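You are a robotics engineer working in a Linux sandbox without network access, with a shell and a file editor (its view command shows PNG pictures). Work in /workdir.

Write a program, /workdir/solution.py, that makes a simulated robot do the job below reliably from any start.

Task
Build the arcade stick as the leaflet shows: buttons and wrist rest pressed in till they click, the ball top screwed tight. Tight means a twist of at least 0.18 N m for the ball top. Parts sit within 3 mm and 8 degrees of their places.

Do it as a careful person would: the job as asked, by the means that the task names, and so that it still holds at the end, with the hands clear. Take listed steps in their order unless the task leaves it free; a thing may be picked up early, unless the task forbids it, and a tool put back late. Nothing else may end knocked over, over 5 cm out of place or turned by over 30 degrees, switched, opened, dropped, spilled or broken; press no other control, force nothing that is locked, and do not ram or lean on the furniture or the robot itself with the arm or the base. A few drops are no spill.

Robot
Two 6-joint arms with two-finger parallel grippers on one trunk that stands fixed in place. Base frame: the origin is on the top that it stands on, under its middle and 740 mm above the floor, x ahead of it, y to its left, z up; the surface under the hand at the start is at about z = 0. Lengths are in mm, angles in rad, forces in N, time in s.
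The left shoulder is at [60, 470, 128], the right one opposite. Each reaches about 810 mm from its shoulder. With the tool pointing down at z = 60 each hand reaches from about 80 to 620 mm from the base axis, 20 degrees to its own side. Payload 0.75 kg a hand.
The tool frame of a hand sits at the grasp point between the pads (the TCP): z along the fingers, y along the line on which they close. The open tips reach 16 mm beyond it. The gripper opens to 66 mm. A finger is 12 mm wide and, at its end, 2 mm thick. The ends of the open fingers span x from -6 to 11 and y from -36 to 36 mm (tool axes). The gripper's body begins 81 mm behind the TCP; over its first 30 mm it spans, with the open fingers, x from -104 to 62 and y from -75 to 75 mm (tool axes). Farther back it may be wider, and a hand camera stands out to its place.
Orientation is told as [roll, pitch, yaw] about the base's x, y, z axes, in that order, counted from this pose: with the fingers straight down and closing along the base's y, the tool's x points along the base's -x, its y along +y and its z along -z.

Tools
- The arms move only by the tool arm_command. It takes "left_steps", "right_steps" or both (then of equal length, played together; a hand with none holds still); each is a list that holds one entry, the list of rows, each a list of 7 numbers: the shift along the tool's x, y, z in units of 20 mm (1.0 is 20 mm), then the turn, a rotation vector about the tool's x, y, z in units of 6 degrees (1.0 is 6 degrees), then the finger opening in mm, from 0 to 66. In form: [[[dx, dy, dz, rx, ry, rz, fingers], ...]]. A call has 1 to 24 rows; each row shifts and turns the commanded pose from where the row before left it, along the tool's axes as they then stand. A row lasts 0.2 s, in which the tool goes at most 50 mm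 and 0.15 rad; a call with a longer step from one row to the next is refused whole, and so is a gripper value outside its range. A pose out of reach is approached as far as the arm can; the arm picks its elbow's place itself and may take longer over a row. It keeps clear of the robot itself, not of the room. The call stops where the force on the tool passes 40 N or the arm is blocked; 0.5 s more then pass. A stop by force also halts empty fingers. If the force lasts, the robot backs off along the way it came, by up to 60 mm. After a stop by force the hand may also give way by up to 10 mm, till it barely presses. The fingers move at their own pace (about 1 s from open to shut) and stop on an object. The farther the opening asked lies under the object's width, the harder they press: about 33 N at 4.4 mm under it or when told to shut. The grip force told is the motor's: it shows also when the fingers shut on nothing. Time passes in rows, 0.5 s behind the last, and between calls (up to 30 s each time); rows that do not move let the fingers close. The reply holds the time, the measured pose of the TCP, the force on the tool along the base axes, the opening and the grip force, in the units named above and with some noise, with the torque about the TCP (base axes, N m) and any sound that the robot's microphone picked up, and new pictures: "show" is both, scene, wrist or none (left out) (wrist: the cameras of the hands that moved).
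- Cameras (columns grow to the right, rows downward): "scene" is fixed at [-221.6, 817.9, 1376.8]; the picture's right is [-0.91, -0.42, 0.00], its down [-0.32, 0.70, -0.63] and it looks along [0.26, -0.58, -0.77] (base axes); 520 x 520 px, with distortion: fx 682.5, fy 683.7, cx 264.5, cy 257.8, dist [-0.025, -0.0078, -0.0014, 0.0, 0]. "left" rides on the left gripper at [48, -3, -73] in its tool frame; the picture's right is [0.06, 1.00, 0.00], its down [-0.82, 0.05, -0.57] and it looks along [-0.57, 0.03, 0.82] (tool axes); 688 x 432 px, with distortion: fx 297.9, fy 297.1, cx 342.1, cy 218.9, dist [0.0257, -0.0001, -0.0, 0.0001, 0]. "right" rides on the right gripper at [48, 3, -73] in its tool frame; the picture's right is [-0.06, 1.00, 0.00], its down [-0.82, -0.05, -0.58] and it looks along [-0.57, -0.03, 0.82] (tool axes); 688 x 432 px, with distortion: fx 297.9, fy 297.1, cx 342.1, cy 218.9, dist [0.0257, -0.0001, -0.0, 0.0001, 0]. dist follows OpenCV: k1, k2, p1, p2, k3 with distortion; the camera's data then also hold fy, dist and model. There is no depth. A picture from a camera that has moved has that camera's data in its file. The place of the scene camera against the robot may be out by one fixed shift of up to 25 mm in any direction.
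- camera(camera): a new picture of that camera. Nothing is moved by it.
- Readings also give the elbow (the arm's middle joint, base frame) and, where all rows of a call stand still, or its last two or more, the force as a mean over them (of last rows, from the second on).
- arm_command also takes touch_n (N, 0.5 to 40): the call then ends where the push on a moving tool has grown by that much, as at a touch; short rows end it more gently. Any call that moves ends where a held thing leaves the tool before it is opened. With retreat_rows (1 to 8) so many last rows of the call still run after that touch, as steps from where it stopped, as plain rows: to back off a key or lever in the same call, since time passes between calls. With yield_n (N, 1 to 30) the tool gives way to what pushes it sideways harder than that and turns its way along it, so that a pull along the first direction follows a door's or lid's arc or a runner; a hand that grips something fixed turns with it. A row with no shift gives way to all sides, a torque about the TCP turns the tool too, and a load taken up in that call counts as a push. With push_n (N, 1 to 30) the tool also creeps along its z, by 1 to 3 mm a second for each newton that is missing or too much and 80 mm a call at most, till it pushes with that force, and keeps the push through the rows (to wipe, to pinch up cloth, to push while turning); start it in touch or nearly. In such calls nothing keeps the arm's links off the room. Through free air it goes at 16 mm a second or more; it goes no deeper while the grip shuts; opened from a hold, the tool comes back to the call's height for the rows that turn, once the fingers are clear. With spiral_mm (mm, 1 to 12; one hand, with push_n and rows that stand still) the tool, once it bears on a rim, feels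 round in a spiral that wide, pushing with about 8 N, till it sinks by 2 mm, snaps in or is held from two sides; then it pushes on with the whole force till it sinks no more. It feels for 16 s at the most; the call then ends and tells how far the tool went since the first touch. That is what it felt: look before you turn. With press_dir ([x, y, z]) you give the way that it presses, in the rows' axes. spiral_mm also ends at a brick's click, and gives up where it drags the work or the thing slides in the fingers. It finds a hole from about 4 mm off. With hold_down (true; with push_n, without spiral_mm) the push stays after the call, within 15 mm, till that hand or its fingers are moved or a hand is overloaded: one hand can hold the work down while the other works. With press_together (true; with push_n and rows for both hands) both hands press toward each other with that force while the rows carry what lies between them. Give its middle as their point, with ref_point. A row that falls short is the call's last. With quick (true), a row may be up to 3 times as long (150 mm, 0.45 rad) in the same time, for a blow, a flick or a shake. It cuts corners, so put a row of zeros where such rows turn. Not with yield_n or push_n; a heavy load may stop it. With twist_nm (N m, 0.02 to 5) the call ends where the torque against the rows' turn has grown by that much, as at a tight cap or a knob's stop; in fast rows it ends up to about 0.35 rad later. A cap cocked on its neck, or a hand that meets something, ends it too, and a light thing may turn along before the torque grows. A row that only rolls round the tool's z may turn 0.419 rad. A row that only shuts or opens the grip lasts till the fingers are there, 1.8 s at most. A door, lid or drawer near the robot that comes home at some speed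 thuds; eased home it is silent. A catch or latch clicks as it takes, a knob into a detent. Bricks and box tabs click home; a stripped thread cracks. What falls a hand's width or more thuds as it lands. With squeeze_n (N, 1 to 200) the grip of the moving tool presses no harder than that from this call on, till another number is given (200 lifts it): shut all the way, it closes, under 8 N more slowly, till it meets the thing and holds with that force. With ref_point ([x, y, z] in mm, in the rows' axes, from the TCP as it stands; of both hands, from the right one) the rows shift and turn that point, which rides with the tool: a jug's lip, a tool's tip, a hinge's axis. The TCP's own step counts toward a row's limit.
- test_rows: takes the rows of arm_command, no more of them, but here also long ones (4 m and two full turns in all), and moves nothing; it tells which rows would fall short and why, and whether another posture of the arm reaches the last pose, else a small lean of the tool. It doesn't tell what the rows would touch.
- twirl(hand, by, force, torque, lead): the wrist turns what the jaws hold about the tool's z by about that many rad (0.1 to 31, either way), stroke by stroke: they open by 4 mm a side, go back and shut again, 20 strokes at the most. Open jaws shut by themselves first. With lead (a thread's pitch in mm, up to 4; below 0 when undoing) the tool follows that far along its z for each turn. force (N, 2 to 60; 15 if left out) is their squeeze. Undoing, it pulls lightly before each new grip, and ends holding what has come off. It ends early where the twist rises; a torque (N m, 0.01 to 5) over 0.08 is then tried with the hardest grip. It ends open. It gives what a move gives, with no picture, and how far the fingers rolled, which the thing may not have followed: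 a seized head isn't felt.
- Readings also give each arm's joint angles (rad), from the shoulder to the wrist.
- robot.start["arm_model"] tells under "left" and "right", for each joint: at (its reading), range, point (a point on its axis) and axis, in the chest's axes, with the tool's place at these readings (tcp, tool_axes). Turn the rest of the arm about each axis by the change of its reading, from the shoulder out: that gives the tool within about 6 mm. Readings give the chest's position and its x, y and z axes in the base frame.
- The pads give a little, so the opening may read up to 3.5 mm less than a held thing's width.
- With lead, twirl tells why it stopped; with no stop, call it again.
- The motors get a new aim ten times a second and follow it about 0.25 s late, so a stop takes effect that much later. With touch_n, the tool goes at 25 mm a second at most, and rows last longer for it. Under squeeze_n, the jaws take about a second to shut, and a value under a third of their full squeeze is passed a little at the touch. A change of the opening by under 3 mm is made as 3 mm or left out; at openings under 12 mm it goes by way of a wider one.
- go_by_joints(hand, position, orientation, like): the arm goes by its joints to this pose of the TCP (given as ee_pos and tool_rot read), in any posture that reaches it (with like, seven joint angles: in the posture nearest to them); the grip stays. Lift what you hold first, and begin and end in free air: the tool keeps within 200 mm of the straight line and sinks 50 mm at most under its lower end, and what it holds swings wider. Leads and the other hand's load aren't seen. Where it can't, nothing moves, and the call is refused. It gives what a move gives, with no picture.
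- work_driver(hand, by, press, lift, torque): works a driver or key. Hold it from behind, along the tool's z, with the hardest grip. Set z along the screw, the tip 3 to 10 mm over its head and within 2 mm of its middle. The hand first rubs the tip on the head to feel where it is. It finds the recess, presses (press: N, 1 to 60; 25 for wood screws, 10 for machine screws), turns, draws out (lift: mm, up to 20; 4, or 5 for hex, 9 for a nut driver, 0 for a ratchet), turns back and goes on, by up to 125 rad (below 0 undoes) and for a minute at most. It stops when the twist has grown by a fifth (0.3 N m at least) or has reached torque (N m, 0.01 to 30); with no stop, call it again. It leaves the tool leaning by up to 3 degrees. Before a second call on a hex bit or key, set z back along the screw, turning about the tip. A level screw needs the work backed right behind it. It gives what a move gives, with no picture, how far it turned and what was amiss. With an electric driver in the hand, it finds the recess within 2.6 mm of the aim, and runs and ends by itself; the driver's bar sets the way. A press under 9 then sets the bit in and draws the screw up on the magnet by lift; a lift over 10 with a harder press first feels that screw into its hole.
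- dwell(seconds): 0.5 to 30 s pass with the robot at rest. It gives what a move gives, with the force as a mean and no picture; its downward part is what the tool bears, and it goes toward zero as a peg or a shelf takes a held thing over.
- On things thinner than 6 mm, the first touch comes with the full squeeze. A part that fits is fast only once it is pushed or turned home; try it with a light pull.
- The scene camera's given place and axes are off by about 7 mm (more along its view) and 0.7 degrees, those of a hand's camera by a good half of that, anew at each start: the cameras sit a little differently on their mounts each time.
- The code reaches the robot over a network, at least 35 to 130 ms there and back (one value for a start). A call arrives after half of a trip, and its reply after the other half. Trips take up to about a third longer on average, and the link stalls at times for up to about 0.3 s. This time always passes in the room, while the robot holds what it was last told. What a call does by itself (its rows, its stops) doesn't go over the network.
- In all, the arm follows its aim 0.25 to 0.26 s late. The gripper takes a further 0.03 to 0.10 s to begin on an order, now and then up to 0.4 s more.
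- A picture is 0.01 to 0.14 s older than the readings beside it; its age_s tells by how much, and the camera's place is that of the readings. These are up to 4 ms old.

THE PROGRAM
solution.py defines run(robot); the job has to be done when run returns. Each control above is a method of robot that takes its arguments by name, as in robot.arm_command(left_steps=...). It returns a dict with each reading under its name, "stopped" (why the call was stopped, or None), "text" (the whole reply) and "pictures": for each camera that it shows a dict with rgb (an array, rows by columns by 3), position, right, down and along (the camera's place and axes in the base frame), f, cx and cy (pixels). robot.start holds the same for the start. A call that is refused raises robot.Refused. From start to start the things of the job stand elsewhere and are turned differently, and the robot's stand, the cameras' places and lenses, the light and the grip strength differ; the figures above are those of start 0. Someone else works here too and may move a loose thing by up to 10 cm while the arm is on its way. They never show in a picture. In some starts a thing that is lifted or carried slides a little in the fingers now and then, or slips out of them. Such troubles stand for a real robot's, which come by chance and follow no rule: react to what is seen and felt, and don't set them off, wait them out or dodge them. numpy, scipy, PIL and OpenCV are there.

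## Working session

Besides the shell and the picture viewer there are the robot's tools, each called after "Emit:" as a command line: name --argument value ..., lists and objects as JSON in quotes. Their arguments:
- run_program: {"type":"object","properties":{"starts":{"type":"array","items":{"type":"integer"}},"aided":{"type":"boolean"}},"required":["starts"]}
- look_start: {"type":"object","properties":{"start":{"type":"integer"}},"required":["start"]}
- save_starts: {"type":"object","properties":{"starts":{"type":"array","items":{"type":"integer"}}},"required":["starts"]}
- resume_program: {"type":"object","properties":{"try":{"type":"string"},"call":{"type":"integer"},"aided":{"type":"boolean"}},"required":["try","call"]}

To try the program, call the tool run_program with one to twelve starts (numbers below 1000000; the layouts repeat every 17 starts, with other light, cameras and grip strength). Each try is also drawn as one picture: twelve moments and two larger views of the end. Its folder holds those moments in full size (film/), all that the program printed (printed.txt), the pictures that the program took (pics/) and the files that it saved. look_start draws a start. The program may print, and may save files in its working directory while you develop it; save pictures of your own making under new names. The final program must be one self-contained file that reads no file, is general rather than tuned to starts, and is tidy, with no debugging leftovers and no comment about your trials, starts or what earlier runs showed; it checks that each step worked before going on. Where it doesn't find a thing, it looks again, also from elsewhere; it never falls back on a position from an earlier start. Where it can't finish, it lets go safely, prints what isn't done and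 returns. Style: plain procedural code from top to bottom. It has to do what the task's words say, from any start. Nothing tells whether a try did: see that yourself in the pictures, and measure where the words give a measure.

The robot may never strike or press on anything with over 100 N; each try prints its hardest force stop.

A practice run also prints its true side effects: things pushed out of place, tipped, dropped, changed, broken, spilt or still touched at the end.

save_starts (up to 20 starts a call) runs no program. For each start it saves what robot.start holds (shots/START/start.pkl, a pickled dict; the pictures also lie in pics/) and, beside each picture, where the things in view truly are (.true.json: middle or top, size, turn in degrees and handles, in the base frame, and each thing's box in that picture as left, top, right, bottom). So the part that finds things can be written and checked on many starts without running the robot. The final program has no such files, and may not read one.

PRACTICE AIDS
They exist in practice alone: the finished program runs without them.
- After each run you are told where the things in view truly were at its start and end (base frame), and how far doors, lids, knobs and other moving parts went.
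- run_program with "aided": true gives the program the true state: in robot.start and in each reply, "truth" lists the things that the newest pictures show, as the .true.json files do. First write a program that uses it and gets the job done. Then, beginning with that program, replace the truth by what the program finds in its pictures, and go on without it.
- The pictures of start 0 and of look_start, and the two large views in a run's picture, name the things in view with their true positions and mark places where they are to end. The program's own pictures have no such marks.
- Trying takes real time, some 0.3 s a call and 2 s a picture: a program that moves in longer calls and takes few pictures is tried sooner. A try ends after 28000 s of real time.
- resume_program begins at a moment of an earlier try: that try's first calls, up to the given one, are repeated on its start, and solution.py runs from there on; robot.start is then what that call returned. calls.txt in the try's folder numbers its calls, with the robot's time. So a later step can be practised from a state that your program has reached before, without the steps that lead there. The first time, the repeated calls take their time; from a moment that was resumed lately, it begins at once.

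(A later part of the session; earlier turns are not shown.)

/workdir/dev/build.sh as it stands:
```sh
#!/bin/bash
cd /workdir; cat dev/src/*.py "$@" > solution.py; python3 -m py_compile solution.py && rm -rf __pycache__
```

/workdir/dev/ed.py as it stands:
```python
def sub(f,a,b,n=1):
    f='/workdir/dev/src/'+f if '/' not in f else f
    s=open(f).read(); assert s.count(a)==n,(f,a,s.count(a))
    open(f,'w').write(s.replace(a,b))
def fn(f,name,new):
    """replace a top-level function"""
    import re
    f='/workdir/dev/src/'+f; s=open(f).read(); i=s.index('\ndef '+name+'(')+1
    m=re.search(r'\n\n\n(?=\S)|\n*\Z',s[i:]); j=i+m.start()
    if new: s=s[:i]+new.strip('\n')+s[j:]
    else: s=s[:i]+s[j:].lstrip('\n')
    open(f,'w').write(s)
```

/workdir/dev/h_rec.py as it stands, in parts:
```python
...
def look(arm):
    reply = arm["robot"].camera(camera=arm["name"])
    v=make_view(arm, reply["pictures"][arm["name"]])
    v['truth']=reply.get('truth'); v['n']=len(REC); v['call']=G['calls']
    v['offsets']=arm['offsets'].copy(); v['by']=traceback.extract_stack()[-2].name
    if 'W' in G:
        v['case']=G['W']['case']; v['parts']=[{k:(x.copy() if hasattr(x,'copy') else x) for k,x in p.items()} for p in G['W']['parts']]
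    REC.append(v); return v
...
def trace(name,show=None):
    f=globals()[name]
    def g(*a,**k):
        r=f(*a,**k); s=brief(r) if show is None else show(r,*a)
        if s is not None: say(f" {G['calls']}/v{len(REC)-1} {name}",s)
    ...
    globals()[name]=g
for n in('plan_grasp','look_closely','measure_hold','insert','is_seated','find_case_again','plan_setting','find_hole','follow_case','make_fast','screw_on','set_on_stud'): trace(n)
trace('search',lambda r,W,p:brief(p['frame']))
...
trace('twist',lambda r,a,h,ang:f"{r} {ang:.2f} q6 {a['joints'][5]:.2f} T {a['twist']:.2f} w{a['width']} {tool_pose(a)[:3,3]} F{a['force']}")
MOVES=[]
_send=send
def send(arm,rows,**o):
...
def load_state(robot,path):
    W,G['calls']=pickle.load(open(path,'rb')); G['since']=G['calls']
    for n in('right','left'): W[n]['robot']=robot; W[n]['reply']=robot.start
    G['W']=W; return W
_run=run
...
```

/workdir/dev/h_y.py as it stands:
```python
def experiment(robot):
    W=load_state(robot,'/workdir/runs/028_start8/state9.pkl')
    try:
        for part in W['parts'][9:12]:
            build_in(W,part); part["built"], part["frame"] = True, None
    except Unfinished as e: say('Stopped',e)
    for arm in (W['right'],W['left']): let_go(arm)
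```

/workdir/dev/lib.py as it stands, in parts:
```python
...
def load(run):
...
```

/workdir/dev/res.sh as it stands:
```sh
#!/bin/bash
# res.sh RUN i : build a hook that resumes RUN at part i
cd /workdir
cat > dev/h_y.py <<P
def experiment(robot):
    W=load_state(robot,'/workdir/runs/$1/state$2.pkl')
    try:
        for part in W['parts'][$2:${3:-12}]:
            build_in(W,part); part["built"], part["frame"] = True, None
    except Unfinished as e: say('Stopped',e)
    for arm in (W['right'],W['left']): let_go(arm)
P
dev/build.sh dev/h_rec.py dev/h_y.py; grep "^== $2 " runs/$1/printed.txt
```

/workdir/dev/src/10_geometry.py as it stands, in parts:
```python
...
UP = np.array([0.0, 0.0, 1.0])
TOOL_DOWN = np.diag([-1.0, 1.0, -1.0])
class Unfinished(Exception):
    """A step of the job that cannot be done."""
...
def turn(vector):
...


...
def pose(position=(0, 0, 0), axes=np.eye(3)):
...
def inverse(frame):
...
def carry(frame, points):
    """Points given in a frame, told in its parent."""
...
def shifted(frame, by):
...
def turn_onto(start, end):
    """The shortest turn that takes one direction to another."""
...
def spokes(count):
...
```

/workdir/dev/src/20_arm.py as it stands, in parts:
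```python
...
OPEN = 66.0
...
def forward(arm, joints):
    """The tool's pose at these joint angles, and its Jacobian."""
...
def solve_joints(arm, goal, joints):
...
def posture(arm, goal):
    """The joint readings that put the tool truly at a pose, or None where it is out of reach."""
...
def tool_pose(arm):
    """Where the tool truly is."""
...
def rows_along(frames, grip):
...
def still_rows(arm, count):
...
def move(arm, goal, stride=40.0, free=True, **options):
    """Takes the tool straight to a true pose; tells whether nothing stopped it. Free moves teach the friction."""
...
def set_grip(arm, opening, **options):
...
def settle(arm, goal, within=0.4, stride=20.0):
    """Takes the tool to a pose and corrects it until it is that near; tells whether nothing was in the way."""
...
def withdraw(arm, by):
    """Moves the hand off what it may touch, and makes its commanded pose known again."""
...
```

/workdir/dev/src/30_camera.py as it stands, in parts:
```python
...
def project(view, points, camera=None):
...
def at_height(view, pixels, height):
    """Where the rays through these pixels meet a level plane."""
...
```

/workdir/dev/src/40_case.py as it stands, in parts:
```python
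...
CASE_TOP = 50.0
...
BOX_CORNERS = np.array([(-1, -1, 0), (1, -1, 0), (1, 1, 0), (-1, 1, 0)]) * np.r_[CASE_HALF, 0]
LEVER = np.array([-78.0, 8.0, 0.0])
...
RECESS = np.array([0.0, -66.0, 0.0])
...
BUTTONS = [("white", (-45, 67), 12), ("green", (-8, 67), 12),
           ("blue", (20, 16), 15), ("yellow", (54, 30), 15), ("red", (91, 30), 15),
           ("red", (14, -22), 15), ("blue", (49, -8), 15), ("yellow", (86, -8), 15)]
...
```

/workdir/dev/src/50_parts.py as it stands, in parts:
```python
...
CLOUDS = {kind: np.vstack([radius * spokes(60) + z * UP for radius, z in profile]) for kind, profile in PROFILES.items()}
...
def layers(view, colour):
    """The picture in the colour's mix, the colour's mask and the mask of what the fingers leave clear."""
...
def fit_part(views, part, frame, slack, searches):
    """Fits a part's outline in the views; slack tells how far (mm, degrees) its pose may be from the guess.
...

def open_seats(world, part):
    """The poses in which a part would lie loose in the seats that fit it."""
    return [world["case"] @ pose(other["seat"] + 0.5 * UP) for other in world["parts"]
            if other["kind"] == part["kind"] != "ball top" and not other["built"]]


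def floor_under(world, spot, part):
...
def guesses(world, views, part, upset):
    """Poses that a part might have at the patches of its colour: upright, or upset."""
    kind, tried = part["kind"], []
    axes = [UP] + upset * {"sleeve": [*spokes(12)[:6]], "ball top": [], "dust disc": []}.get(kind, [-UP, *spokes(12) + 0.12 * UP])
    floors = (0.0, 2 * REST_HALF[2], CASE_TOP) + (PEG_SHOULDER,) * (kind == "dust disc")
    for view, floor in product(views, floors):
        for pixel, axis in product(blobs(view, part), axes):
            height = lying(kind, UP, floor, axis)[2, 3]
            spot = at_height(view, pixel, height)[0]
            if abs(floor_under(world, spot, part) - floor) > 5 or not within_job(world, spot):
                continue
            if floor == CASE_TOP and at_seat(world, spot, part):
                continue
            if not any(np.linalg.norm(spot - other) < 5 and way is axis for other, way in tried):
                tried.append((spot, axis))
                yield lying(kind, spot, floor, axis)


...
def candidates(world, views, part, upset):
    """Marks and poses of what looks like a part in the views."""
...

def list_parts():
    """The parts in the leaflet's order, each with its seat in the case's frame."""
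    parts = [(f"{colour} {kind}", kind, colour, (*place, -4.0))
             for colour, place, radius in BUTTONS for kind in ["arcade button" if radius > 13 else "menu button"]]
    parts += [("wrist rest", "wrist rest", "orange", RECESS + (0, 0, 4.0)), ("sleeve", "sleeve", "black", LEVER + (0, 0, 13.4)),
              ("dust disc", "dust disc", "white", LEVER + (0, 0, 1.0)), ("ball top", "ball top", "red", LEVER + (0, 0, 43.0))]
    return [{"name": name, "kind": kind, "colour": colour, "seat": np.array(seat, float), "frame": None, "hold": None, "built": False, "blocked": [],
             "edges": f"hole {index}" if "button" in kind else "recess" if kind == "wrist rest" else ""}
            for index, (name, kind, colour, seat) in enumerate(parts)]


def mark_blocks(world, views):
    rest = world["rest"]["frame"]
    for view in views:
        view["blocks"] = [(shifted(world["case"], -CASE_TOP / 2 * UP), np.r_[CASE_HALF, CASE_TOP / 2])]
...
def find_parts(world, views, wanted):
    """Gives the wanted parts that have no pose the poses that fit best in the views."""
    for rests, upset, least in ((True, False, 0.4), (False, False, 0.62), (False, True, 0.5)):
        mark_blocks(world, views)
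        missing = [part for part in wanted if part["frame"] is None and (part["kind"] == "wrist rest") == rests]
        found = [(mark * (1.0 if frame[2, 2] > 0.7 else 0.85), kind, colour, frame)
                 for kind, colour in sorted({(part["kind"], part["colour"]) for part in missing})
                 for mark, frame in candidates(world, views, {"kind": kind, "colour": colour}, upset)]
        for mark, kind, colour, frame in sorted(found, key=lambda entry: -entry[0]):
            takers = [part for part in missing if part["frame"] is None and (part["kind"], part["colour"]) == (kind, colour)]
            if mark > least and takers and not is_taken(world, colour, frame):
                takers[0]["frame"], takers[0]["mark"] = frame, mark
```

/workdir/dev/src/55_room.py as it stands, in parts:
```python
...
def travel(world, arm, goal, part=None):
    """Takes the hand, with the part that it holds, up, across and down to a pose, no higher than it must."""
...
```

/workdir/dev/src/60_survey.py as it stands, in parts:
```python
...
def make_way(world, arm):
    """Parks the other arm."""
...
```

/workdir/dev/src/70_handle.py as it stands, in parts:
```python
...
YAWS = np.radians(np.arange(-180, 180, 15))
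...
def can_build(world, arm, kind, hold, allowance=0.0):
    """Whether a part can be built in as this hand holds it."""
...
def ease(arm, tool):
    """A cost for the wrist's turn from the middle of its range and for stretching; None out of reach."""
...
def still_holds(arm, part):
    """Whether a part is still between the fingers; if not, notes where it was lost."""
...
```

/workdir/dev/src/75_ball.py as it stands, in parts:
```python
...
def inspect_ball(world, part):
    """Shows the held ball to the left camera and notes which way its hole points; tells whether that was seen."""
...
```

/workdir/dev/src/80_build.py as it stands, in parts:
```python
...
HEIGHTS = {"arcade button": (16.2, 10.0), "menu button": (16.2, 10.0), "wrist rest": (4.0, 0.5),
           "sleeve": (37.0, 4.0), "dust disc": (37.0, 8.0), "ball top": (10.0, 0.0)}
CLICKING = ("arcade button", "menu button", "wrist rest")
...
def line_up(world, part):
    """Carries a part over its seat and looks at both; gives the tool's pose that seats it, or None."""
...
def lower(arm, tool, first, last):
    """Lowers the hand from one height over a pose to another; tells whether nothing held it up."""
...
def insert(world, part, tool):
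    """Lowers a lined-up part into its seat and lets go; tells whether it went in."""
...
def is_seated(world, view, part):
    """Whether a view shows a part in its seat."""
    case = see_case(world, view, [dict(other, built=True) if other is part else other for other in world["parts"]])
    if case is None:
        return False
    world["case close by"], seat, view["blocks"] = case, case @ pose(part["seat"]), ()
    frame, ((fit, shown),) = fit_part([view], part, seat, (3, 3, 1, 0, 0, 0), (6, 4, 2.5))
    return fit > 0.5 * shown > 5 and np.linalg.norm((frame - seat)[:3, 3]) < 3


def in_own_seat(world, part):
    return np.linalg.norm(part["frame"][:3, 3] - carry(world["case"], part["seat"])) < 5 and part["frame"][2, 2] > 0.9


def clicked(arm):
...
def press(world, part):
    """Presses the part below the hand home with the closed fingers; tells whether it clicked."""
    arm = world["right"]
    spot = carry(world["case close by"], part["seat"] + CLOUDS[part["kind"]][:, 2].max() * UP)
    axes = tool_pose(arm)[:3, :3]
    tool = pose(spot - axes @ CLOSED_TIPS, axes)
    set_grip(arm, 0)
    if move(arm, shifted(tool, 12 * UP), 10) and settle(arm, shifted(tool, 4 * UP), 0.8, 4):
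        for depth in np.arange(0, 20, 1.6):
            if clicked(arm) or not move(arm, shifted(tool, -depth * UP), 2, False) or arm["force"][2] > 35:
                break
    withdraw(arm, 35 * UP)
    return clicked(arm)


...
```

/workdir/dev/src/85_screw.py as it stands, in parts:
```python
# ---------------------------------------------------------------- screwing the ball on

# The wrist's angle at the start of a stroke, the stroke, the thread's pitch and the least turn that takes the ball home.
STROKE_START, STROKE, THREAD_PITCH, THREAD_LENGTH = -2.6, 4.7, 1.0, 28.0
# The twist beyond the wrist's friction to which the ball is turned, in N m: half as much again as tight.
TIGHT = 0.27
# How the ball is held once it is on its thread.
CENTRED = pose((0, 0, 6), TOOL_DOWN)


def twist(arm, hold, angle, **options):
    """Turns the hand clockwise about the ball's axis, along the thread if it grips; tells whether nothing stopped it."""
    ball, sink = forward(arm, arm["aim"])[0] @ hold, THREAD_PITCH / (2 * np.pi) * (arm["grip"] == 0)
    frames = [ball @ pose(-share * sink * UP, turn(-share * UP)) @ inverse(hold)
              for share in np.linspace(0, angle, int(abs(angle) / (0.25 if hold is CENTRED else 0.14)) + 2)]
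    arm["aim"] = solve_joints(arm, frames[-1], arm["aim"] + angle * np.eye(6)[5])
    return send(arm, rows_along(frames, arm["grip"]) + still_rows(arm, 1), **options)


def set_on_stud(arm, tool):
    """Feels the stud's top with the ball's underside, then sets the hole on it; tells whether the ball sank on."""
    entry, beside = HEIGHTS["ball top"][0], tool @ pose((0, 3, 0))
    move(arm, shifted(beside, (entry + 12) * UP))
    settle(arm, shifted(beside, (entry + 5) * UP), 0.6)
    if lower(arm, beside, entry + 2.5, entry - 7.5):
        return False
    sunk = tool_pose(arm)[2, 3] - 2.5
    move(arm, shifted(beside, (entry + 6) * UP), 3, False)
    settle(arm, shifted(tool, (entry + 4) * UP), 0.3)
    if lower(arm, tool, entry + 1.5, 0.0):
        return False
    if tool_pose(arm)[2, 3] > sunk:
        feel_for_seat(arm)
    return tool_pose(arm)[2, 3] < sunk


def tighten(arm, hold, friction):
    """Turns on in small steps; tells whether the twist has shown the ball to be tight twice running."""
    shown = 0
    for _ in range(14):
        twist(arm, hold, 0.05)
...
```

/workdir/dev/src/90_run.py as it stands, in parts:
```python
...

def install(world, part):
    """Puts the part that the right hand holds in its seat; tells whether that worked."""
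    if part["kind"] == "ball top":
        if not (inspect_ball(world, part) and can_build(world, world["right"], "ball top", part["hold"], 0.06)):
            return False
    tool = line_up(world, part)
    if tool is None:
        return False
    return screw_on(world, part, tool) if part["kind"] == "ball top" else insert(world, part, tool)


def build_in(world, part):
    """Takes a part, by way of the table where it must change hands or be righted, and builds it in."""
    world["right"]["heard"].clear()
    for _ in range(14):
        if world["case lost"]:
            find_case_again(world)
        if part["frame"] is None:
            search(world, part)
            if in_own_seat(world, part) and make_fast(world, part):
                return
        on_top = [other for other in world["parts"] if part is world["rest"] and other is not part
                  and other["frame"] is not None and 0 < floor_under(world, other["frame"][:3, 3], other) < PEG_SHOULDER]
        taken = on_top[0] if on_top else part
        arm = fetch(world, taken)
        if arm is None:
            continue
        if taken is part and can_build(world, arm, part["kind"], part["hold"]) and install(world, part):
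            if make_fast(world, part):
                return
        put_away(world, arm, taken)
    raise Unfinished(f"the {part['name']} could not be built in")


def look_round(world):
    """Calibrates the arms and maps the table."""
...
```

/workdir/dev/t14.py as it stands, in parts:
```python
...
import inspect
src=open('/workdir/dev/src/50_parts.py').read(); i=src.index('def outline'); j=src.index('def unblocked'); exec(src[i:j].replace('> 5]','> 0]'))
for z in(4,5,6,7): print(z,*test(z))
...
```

View /tmp/a.png

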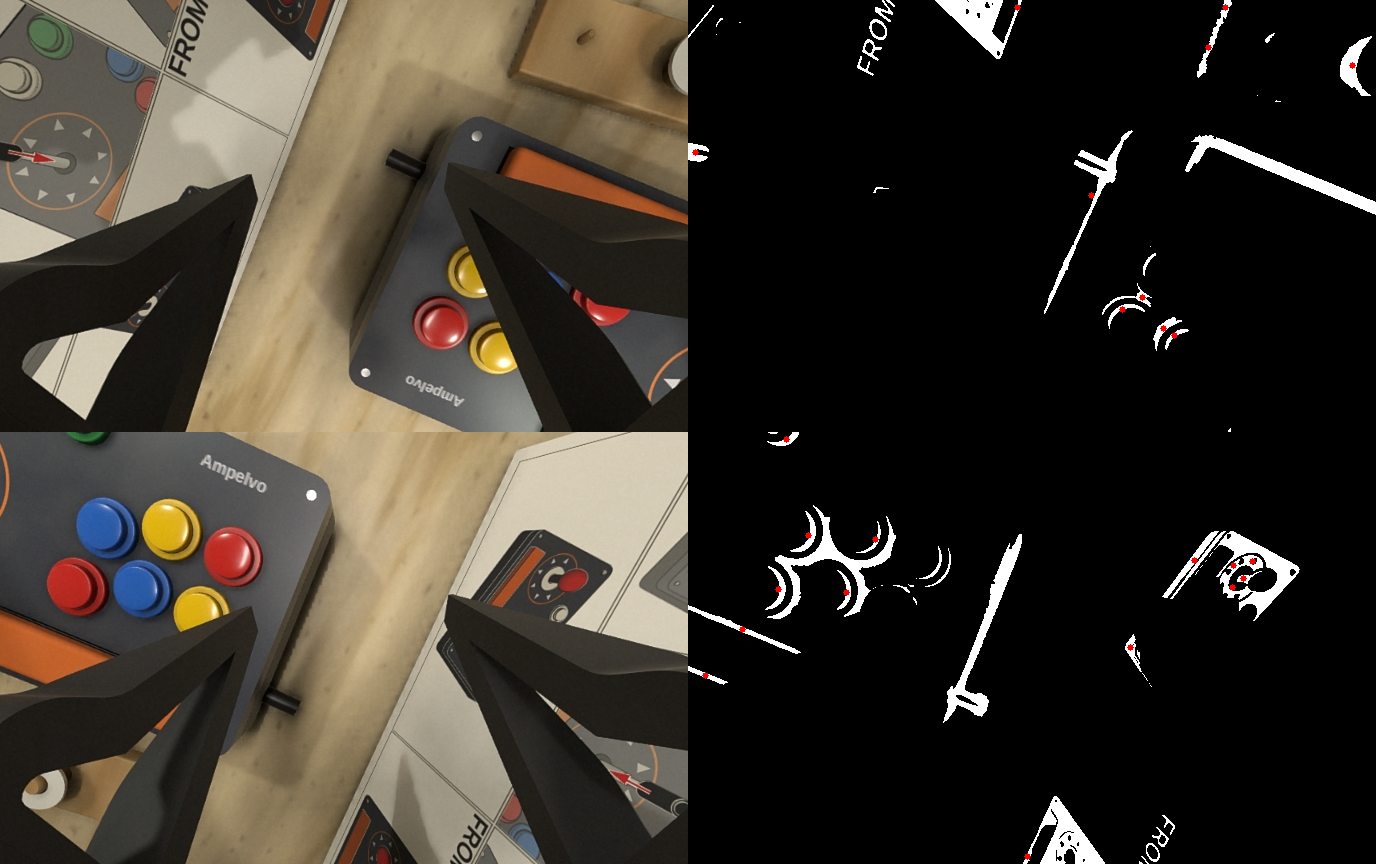

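```bash
cd /workdir; cat > /tmp/e.py <<'E'
exec(open('/workdir/dev/ed.py').read())
fn('50_parts.py','blobs','''
def blobs(world, view, part):
    """The middles of the patches in a view that have a part's colour and about its size."""
    mask = layers(view, part["colour"])[1].astype(np.uint8)
    if part["colour"] == "black":
        # The case's walls and the shade at their foot are black too.
        for ends in zip(BOX_CORNERS, np.roll(BOX_CORNERS, 1, axis=0)):
            wall = project(view, carry(world["case"], [*ends, *(1.05 * np.array(ends[::-1]) - CASE_TOP * UP)]))
            if (wall > -1e4).all():
                cv2.fillConvexPoly(mask, wall.astype(np.int32), 0)
        mask = cv2.morphologyEx(mask, cv2.MORPH_CLOSE, np.ones((5, 5), np.uint8))
    mask = cv2.morphologyEx(mask, cv2.MORPH_OPEN, np.ones((3, 3), np.uint8))
    _, _, stats, middles = cv2.connectedComponentsWithStats(mask)
    reach = np.linalg.norm(at_height(view, middles, 15.0) - view["camera"][:3, 3], axis=1) / view["picture"]["f"]
    share = stats[:, cv2.CC_STAT_AREA] * reach ** 2 / np.ptp(CLOUDS[part["kind"]][:, 0]) ** 2
    return middles[1:][(share[1:] > 0.2) & (share[1:] < 6)]
''')
sub('50_parts.py','product(blobs(view, part), axes)','product(blobs(world, view, part), axes)')
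fn('50_parts.py','open_seats','''
def open_seats(world, part):
    """The poses in which a part would lie loose in the seats that fit it."""
    return [world["case"] @ pose(other["seat"] + max(other["proud"], 0.5) * UP) for other in world["parts"]
            if other["kind"] == part["kind"] and not other["built"]]
''')
fn('50_parts.py','list_parts','''
def list_parts():
    """The parts in the leaflet's order, each with its seat in the case's frame."""
    parts = [(f"{colour} {kind}", kind, colour, (*place, -4.0), f"hole {index}")
             for index, (colour, place, radius) in enumerate(BUTTONS)
             for kind in ["arcade button" if radius > 13 else "menu button"]]
    parts += [("wrist rest", "wrist rest", "orange", RECESS + 4.0 * UP, "recess"),
              ("sleeve", "sleeve", "black", LEVER + 13.4 * UP, None),
              ("dust disc", "dust disc", "white", LEVER + 1.0 * UP, None),
              ("ball top", "ball top", "red", LEVER + 43.0 * UP, None)]
    return [{"name": name, "kind": kind, "colour": colour, "seat": np.array(seat, float), "edges": edges,
             "frame": None, "hold": None, "built": False, "blocked": [], "proud": 0.0}
            for name, kind, colour, seat, edges in parts]
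''')
sub('50_parts.py','takers[0]["frame"], takers[0]["mark"] = frame, mark','takers[0]["frame"] = frame')
sub('80_build.py','''    world["case close by"], seat, view["blocks"] = case, case @ pose(part["seat"]), ()
''','''    world["case close by"], seat, view["blocks"] = case, case @ pose(part["seat"] + max(part["proud"], 0) * UP), ()
''')
sub('80_build.py','''carry(world["case"], part["seat"])) < 5 and''','''carry(world["case"], part["seat"])) < 8 and''')
fn('80_build.py','make_fast','')
open('/workdir/dev/src/85_screw.py','w').write('''# ---------------------------------------------------------------- screwing the ball on

# The wrist's angle at the start of a stroke, and the stroke.
STROKE_START, STROKE = -2.6, 4.7
# The thread's pitch, and how far above its seat the ball lies on the thread's start.
THREAD_PITCH, THREAD_START = 1.0, 5.3
# The twist beyond the wrist's friction to which the ball is turned, in N m: half as much again as tight.
TIGHT = 0.27
# How the ball is held once it is on its thread.
CENTRED = pose((0, 0, 7), TOOL_DOWN)


def twist(arm, hold, angle, **options):
    """Turns the hand clockwise about the ball, along the thread if it grips; tells whether nothing stopped it."""
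    ball, sink = forward(arm, arm["aim"])[0] @ hold, THREAD_PITCH / (2 * np.pi) * (arm["grip"] == 0)
    frames = [ball @ pose(-share * sink * UP, turn(-share * UP)) @ inverse(hold)
              for share in np.linspace(0, angle, int(abs(angle) / (0.25 if hold is CENTRED else 0.14)) + 2)]
    arm["aim"] = solve_joints(arm, frames[-1], arm["aim"] + angle * np.eye(6)[5])
    return send(arm, rows_along(frames, arm["grip"]) + still_rows(arm, 1), **options)


def wound_back(arm, tool, hold):
    """A pose of the tool, turned about the ball so that the wrist has a whole stroke ahead of it."""
    joints = posture(arm, tool)
    wrist = arm["joints"][5] if joints is None else joints[5]
    return tool @ hold @ pose(axes=turn((wrist - STROKE_START) * UP)) @ inverse(hold)


def stroke(arm, part, hold, frictions):
    """Turns the gripped ball on by a stroke and lets go; tells whether its twist showed it to be tight."""
    before, shown = arm["joints"][5], 0
    if twist(arm, hold, STROKE, twist_nm=0.12):
        frictions.append(arm["twist"])
    else:
        for _ in range(14):
            if shown < 2 and arm["width"] > 30 and arm["joints"][5] < STROKE_START + STROKE + 0.7:
                twist(arm, hold, 0.05)
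                shown = (shown + 1) * (arm["twist"] - max(np.median(frictions), 0.05) > TIGHT)
    part["proud"] -= THREAD_PITCH * (arm["joints"][5] - before) / (2 * np.pi)
    set_grip(arm, 48)
    return shown == 2


def set_on_stud(world, part, tool):
    """Lowers the lined-up ball onto the stud, gives it a first turn and lets go; tells whether it went on."""
    arm, entry, hold = world["right"], HEIGHTS["ball top"][0], part["hold"]
    tool = wound_back(arm, tool, hold)
    move(arm, shifted(tool, (entry + 12) * UP))
    for aside in (0 * UP, 0 * UP, *1.3 * spokes(6)):
        place = shifted(tool, aside)
        settle(arm, shifted(place, (entry + 4) * UP), 0.3)
        if lower(arm, place, entry + 1.5, 0.0) or not still_holds(arm, part):
            break
        if tool_pose(arm)[2, 3] - tool[2, 3] < THREAD_START + 2:
            part["hold"], part["proud"] = None, THREAD_START
            stroke(arm, part, hold, [0.05])
            break
        move(arm, shifted(place, (entry + 7) * UP), 3, False)
    withdraw(arm, 35 * UP)
    return part["proud"] > 0


def screw_home(world, part):
    """Screws the ball below the hand on, gripping it anew by sight for each stroke; tells whether it is tight."""
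    arm, frictions, tight = world["right"], [0.05], False
    spot = carry(world["case close by"], part["seat"])
    upright = turn_onto(tool_pose(arm)[:3, 2], -UP) @ tool_pose(arm)[:3, :3]
    axes = wound_back(arm, pose(spot + 40 * UP, upright), CENTRED)[:3, :3]
    move(arm, pose(spot + 40 * UP, axes))
    for _ in range(16):
        ball, view = pose(spot + max(part["proud"], 0) * UP), look(arm)
        ball, ((fit, shown),) = fit_part([view], part, ball, (8, 8, 0, 0, 0, 0), (24, 14, 8, 4, 2))
        spot[:2] = ball[:2, 3]
        if not (fit > 0.5 * shown > 5 and settle(arm, pose(ball[:3, 3] + CENTRED[2, 3] * UP, axes), 0.7, 8)):
            break
        set_grip(arm, 0, squeeze_n=200)
        tight = stroke(arm, part, CENTRED, frictions)
        if tight:
            break
        if arm["adrift"]:
            withdraw(arm, 30 * UP)
        twist(arm, CENTRED, STROKE_START - arm["joints"][5])
    set_grip(arm, OPEN)
    withdraw(arm, 35 * UP)
    return tight and part["proud"] < 1


''')
fn('90_run.py','install','''
def install(world, part):
    """Puts the part that the right hand holds in its seat; tells whether that worked."""
    if part["kind"] == "ball top":
        if not (inspect_ball(world, part) and can_build(world, world["right"], "ball top", part["hold"], 0.06)):
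            return False
    tool = line_up(world, part)
    if tool is None:
        return False
    return set_on_stud(world, part, tool) if part["kind"] == "ball top" else insert(world, part, tool)


def make_fast(world, part):
    """Makes sure that a part lies in its seat, and presses or screws it home; tells whether it is built in."""
    arm, kind = world["right"], part["kind"]
    seat = carry(world["case"], part["seat"])
    make_way(world, arm)
    set_grip(arm, OPEN)
    places = [pose(seat + 65 * UP + aside * axes[:, 0], axes)
              for aside in (0, 30) for axes in map(tool_axes, YAWS[::3])]
    places = sorted((place for place in places if ease(arm, place) is not None), key=lambda place: ease(arm, place))
    over_it, efforts = np.linalg.norm(tool_pose(arm)[:3, 3] - seat) < 90, 0
    for place in [None] * int(over_it) + places[:5:2]:
        if (place is None or travel(world, arm, place)) and is_seated(world, look(arm), part):
            if screw_home(world, part) if kind == "ball top" else kind not in CLICKING or press(world, part):
                return True
            efforts, arm["grip"] = efforts + 1, OPEN
            if efforts == 2 and kind == "ball top":
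                raise Unfinished("the ball top could not be screwed tight")
            if efforts == 2:
                part["frame"] = world["case"] @ pose(part["seat"] + UP)
                return False
    part["frame"], part["last seen"] = None, seat
    return False
''')
sub('80_build.py','''    arm = world["right"]
    spot = carry(world["case close by"]''','''    arm = world["right"]
    if clicked(arm):
        return True
    spot = carry(world["case close by"]''')
sub('85_screw.py','''    tool = wound_back(arm, tool, hold)
    move''','''    tool, part["proud"] = wound_back(arm, tool, hold), 0.0
    move''')
sub('/workdir/dev/h_rec.py',"'screw_on',","'screw_home',")
sub('/workdir/dev/h_rec.py',"    G['W']=W; return W","    for p in W['parts']: p.setdefault('proud',0.0)\n    G['W']=W; return W")
sub('/workdir/dev/h_rec.py',"MOVES=[]","trace('stroke',lambda r,a,p,*_:f\"{r} proud {p['proud']:.2f}\")\nMOVES=[]")
E
python3 /tmp/e.py; sed -i "s/^    for p in W\['parts'\]: p.setdefault/    for p in W['parts']: p.setdefault/" dev/h_rec.py
cat > /tmp/m.py <<'E'
exec(open('/workdir/dev/lib.py').read())
for run,groups in (('029_start8',((0,9),(9,17),(17,27),(30,32))),('028_start8',((49,58),(58,66),(66,76),(78,80)))):
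    L=load(run); vs=L['views']
    for a,b in groups:
        V=vs[a:b]; v=V[-1]
        for p in v['parts']: p['proud']=0
        W=dict(case=v['case'],parts=v['parts'],rest=v['parts'][8],clutter=L['clutter']); part=W['parts'][9]
        mark_blocks(W,V); t=time.time()
        c=sorted(candidates(W,V,part,True),key=lambda e:-e[0]); print(a,b,time.time()-t)
        for m,f in c[:1]+[e for e in c if e[1][2,2]>0.7][:1]+[e for e in c if np.linalg.norm(e[1][:2,3]-(436,-203))>20][:1]: print('  ',round(m,2),f[:3,3],f[:3,2])
E
python3 /tmp/m.py; cat dev/t_find.py; dev/res.sh 029_start8 11
```

```text
0 9 2.0788512229919434
   0.67 [ 436.3 -205.2    6.5] [-1.   0.1  0. ]
   0.31 [ 439.2 -201.1   13.4] [0. 0. 1.]
   0.45 [ 223.  -251.4   56.5] [1.  0.1 0. ]
9 17 1.7678489685058594
   0.77 [ 436.2 -205.4    6.3] [1. 0. 0.]
   0.27 [ 443.8 -203.8   13.3] [0. 0. 1.]
   0.34 [ 152.5 -424.4    6.6] [-0.7  0.7  0. ]
17 27 1.9880378246307373
   0.68 [ 436.5 -205.2    6.3] [-1.  0.  0.]
   0.59 [ 439.8 -205.5   13.5] [0. 0. 1.]
   0.33 [ 209.5 -156.3   63.9] [0. 0. 1.]
30 32 0.3717978000640869
   0.78 [ 436.4 -201.     6.6] [1.  0.1 0. ]
   0.45 [ 441.6 -201.2   13.4] [0. 0. 1.]
   0.2 [ 222.1 -189.4   56.8] [1.  0.3 0. ]
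49 58 1.83052396774292
   0.75 [ 436.6 -206.2    6.4] [1.  0.1 0. ]
   0.31 [ 439.2 -201.2   13.4] [0. 0. 1.]
   0.4 [ 215.7 -251.9   56.6] [1.  0.1 0. ]
58 66 1.9303302764892578
   0.82 [ 436.2 -205.6    6.3] [1. 0. 0.]
   0.25 [ 443.9 -203.7   13.4] [0. 0. 1.]
   0.33 [ 151.1 -423.6    6.6] [ 0.7 -0.7  0. ]
66 76 1.9467101097106934
   0.71 [ 436.4 -205.6    6.3] [1.  0.1 0. ]
   0.53 [ 439.5 -205.3   13.4] [0. 0. 1.]
   0.32 [ 209.7 -156.9   63.9] [0. 0. 1.]
78 80 0.4995391368865967
   0.73 [ 436.3 -205.3    6.3] [-1. -0.  0.]
   0.3 [ 439.1 -205.2   13.3] [0. 0. 1.]
   0.28 [ 329.  -247.3    6.4] [1.  0.1 0. ]
exec(open('/workdir/dev/lib.py').read())
for run in sys.argv[1:]:
    L=load(run); V=[v for v in L['views'] if v['by'] in('sweep','look_at_case')]; n=int(run.split('start')[1])
    T=json.load(open(f'/workdir/shots/{n%17}/pics/000_scene.true.json'))['things']
    for v in V: v['layers']={}
    parts=list_parts(); W={'case':L['case'],'parts':parts,'rest':parts[8],'clutter':map_clutter(V,L['case'])}
    c=[t for t in T if 'case' in t['name']][0]; sh=np.r_[L['case'][:2,3]-c['centre'][:2],0]
    t=time.time(); find_parts(W,V,parts); out=[]
    for p in parts:
        if p['frame'] is None: out.append(p['name']+' MISSING'); continue
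        C=np.array([t_['centre'] for t_ in T if p['kind'] in t_['name']]); d=p['frame'][:3,3]-sh-C; d=d[np.linalg.norm(d,axis=1).argmin()]
        out.append(f"{p['name'][0]}{p['mark']:.2f}/{np.hypot(*d[:2]):.0f}/{d[2]:.0f}"+('' if p['frame'][2,2]>.9 else '*'))
    print(n,f'{time.time()-t:.0f}s',' '.join(out),flush=True)
== 11 ball top call 583 t877 [ 386.6 -407.7   15.1]z[0.0, 0.0, 1.0]
```

Emit:
resume_program --try "029_start8" --call 583 --aided true

```text
start 8: the program ran to its end; ended at 1092 s after 111 calls; force stops 0; side effects: none; picture: runs/030_start8/film.png
truly, at the start (base frame, mm): arcade stick case middle [283.0, -156.0, 44.0], turned 5.0 degrees; lever sleeve middle [431.0, -198.0, 6.0], turned -84.0 degrees; dust disc middle [307.0, -327.0, 28.0], turned -81.0 degrees; arcade button middle [103.0, -26.0, 12.0], turned -15.0 degrees; arcade button middle [565.0, 109.0, 12.0], turned -149.0 degrees; arcade button middle [207.0, 47.0, 12.0], turned -103.0 degrees; arcade button middle [140.0, 42.0, 12.0], turned -113.0 degrees; arcade button middle [118.0, 154.0, 12.0], turned -46.0 degrees; arcade button middle [290.0, 47.0, 12.0], turned -84.0 degrees; menu button middle [330.0, 106.0, 12.0], turned -51.0 degrees; menu button middle [446.0, 35.0, 12.0], turned 71.0 degrees; wrist rest middle [457.0, -150.0, 8.0], turned -87.0 degrees; ball top middle [385.0, -401.0, 16.0], turned 93.0 degrees; twin-fan graphics card middle [446.0, 317.0, 62.0], turned -90.0 degrees; peg holder middle [307.0, -327.0, 17.0], turned -81.0 degrees; thumb nut middle [371.0, 318.0, 29.0], turned -90.0 degrees
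truly, at the end (base frame, mm): arcade stick case middle [283.0, -156.0, 44.0], turned 5.0 degrees; lever sleeve middle [205.0, -154.0, 63.0], turned -12.0 degrees; dust disc middle [205.0, -154.0, 51.0], turned -66.0 degrees; arcade button middle [302.0, -138.0, 46.0], turned 27.0 degrees; arcade button middle [370.0, -156.0, 46.0], turned 170.0 degrees; arcade button middle [372.0, -118.0, 46.0], turned 20.0 degrees; arcade button middle [299.0, -176.0, 46.0], turned -129.0 degrees; arcade button middle [333.0, -160.0, 46.0], turned 15.0 degrees; arcade button middle [335.0, -121.0, 46.0], turned -53.0 degrees; menu button middle [233.0, -93.0, 46.0], turned -97.0 degrees; menu button middle [270.0, -90.0, 46.0], turned 83.0 degrees; wrist rest middle [289.0, -221.0, 54.0], turned 5.0 degrees; ball top middle [205.0, -154.0, 93.0], turned -92.0 degrees; memory bar middle [285.0, 405.0, 31.0], turned -90.0 degrees; thumb nut middle [277.0, 318.0, 29.0], turned -90.0 degrees; thumb nut middle [230.0, 318.0, 29.0], turned -90.0 degrees
16.6]
 616/v5 stroke False proud 4.55
 617/v5 set_on_stud True
 619/v6 see_case [ 0.2 -0.1  0.4] [-0.1  0.   0.1]
 619/v6 is_seated True
 626/v7 twist True 4.70 q6 2.09 T 0.02 w32.8 [ 211.8 -157.9  102.2] F[0.9 2.8 3. ]
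 627/v7 stroke False proud 3.81
 628/v7 twist True -4.70 q6 -2.60 T -0.00 w47.6 [ 211.3 -158.8  101.2] F[-1.4 -0.1  0.7]
 634/v8 twist True 4.70 q6 2.09 T 0.02 w32.8 [ 212.1 -158.2  104.7] F[1.  1.  0.9]
 635/v8 stroke False proud 3.06
 636/v8 twist True -4.69 q6 -2.59 T -0.00 w47.8 [ 211.4 -159.3  103.4] F[-0.9 -0.8  0.3]
 640/v9 twist True 4.70 q6 2.08 T 0.08 w32.8 [ 211.7 -157.9  102.8] F[ 0.3  0.9 -0.2]
 641/v9 stroke False proud 2.32
 642/v9 twist True -4.68 q6 -2.59 T 0.01 w47.8 [ 211.9 -157.7  103.2] F[-0.3 -0.5  0.2]
 647/v10 twist True 4.70 q6 2.08 T 0.05 w33.0 [ 212.2 -158.5  102.8] F[1.  2.2 0.4]
 648/v10 stroke False proud 1.57
 649/v10 twist True -4.69 q6 -2.59 T 0.02 w47.8 [ 210.4 -158.2  102.7] F[ 0.   1.1 -0.3]
 653/v11 twist True 4.70 q6 2.09 T 0.06 w33.0 [ 211.4 -157.4  101.8] F[-0.9  0.6 -0.3]
 654/v11 stroke False proud 0.82
 655/v11 twist True -4.70 q6 -2.61 T 0.03 w47.8 [ 211.8 -157.3  102.3] F[-1.  -0.1 -1.4]
 659/v12 twist True 4.70 q6 2.10 T 0.05 w33.0 [ 211.7 -157.7  101.5] F[ 1.3  2.7 -0.3]
 660/v12 stroke False proud 0.08
 661/v12 twist True -4.71 q6 -2.60 T 0.03 w48.1 [ 212.4 -159.2  101.7] F[0.7 0.6 0.7]
 669/v13 twist True 4.70 q6 2.07 T 0.08 w33.0 [ 211.6 -157.8  100.1] F[2.2 4.6 0.3]
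 670/v13 stroke False proud -0.67
 671/v13 twist True -4.69 q6 -2.59 T -0.04 w48.1 [ 211.6 -158.8  100. ] F[0.5 0.7 0.3]
   ! 677 arm_command stopped in row 3 (right hand): the torque grew by the amount asked; the commanded pose is now the measured one
 677/v14 twist False 4.70 q6 -2.27 T -0.19 w33.0 [ 211.3 -157.6  101.1] F[1.  1.2 1. ]
 678/v14 twist True 0.05 q6 -2.27 T 0.17 w33.0 [ 211.3 -157.6  101.1] F[-0.7 -0.2  1.6]
 679/v14 twist True 0.05 q6 -2.23 T 0.24 w33.0 [ 211.3 -157.6  101.1] F[1.2 1.9 3.3]
 680/v14 twist True 0.05 q6 -2.19 T 0.29 w33.0 [ 211.3 -157.6  101.1] F[2.  3.3 3.5]
 681/v14 twist True 0.05 q6 -2.14 T 0.31 w33.0 [ 211.3 -157.5  101. ] F[1.6 2.1 3.8]
 682/v14 twist True 0.05 q6 -2.09 T 0.32 w33.0 [ 211.2 -157.5  101. ] F[2.9 2.1 3.3]
 683/v14 twist True 0.05 q6 -2.05 T 0.42 w33.0 [ 211.2 -157.5  101. ] F[ 1.   0.  -0.1]
 684/v14 twist True 0.05 q6 -2.01 T 0.42 w33.0 [ 211.2 -157.5  101. ] F[ 0.4  1.9 -1.9]
 685/v14 stroke True proud -0.76
 688/v14 screw_home True
 688/v14 make_fast True
end 694 1091.7 97
```

```bash
cd /workdir
dev/build.sh dev/h_rec.py; cat > dev/sum.sh <<'E'
#!/bin/bash
# odd lines of runs
for r in "$@"; do echo "#### $r"; grep -v "heard: snap\|twist\|stroke\|torque grew" $r/printed.txt | grep -n "False\|None\|FAILED\|!\|search\|slipped\|Stopped\|built\|^end\|Error\|agree\|feel_for\|find_case" | grep -v "find_hole\|follow_case" | cut -c1-170; done
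E
chmod +x dev/sum.sh
```

```text
(no output)
```

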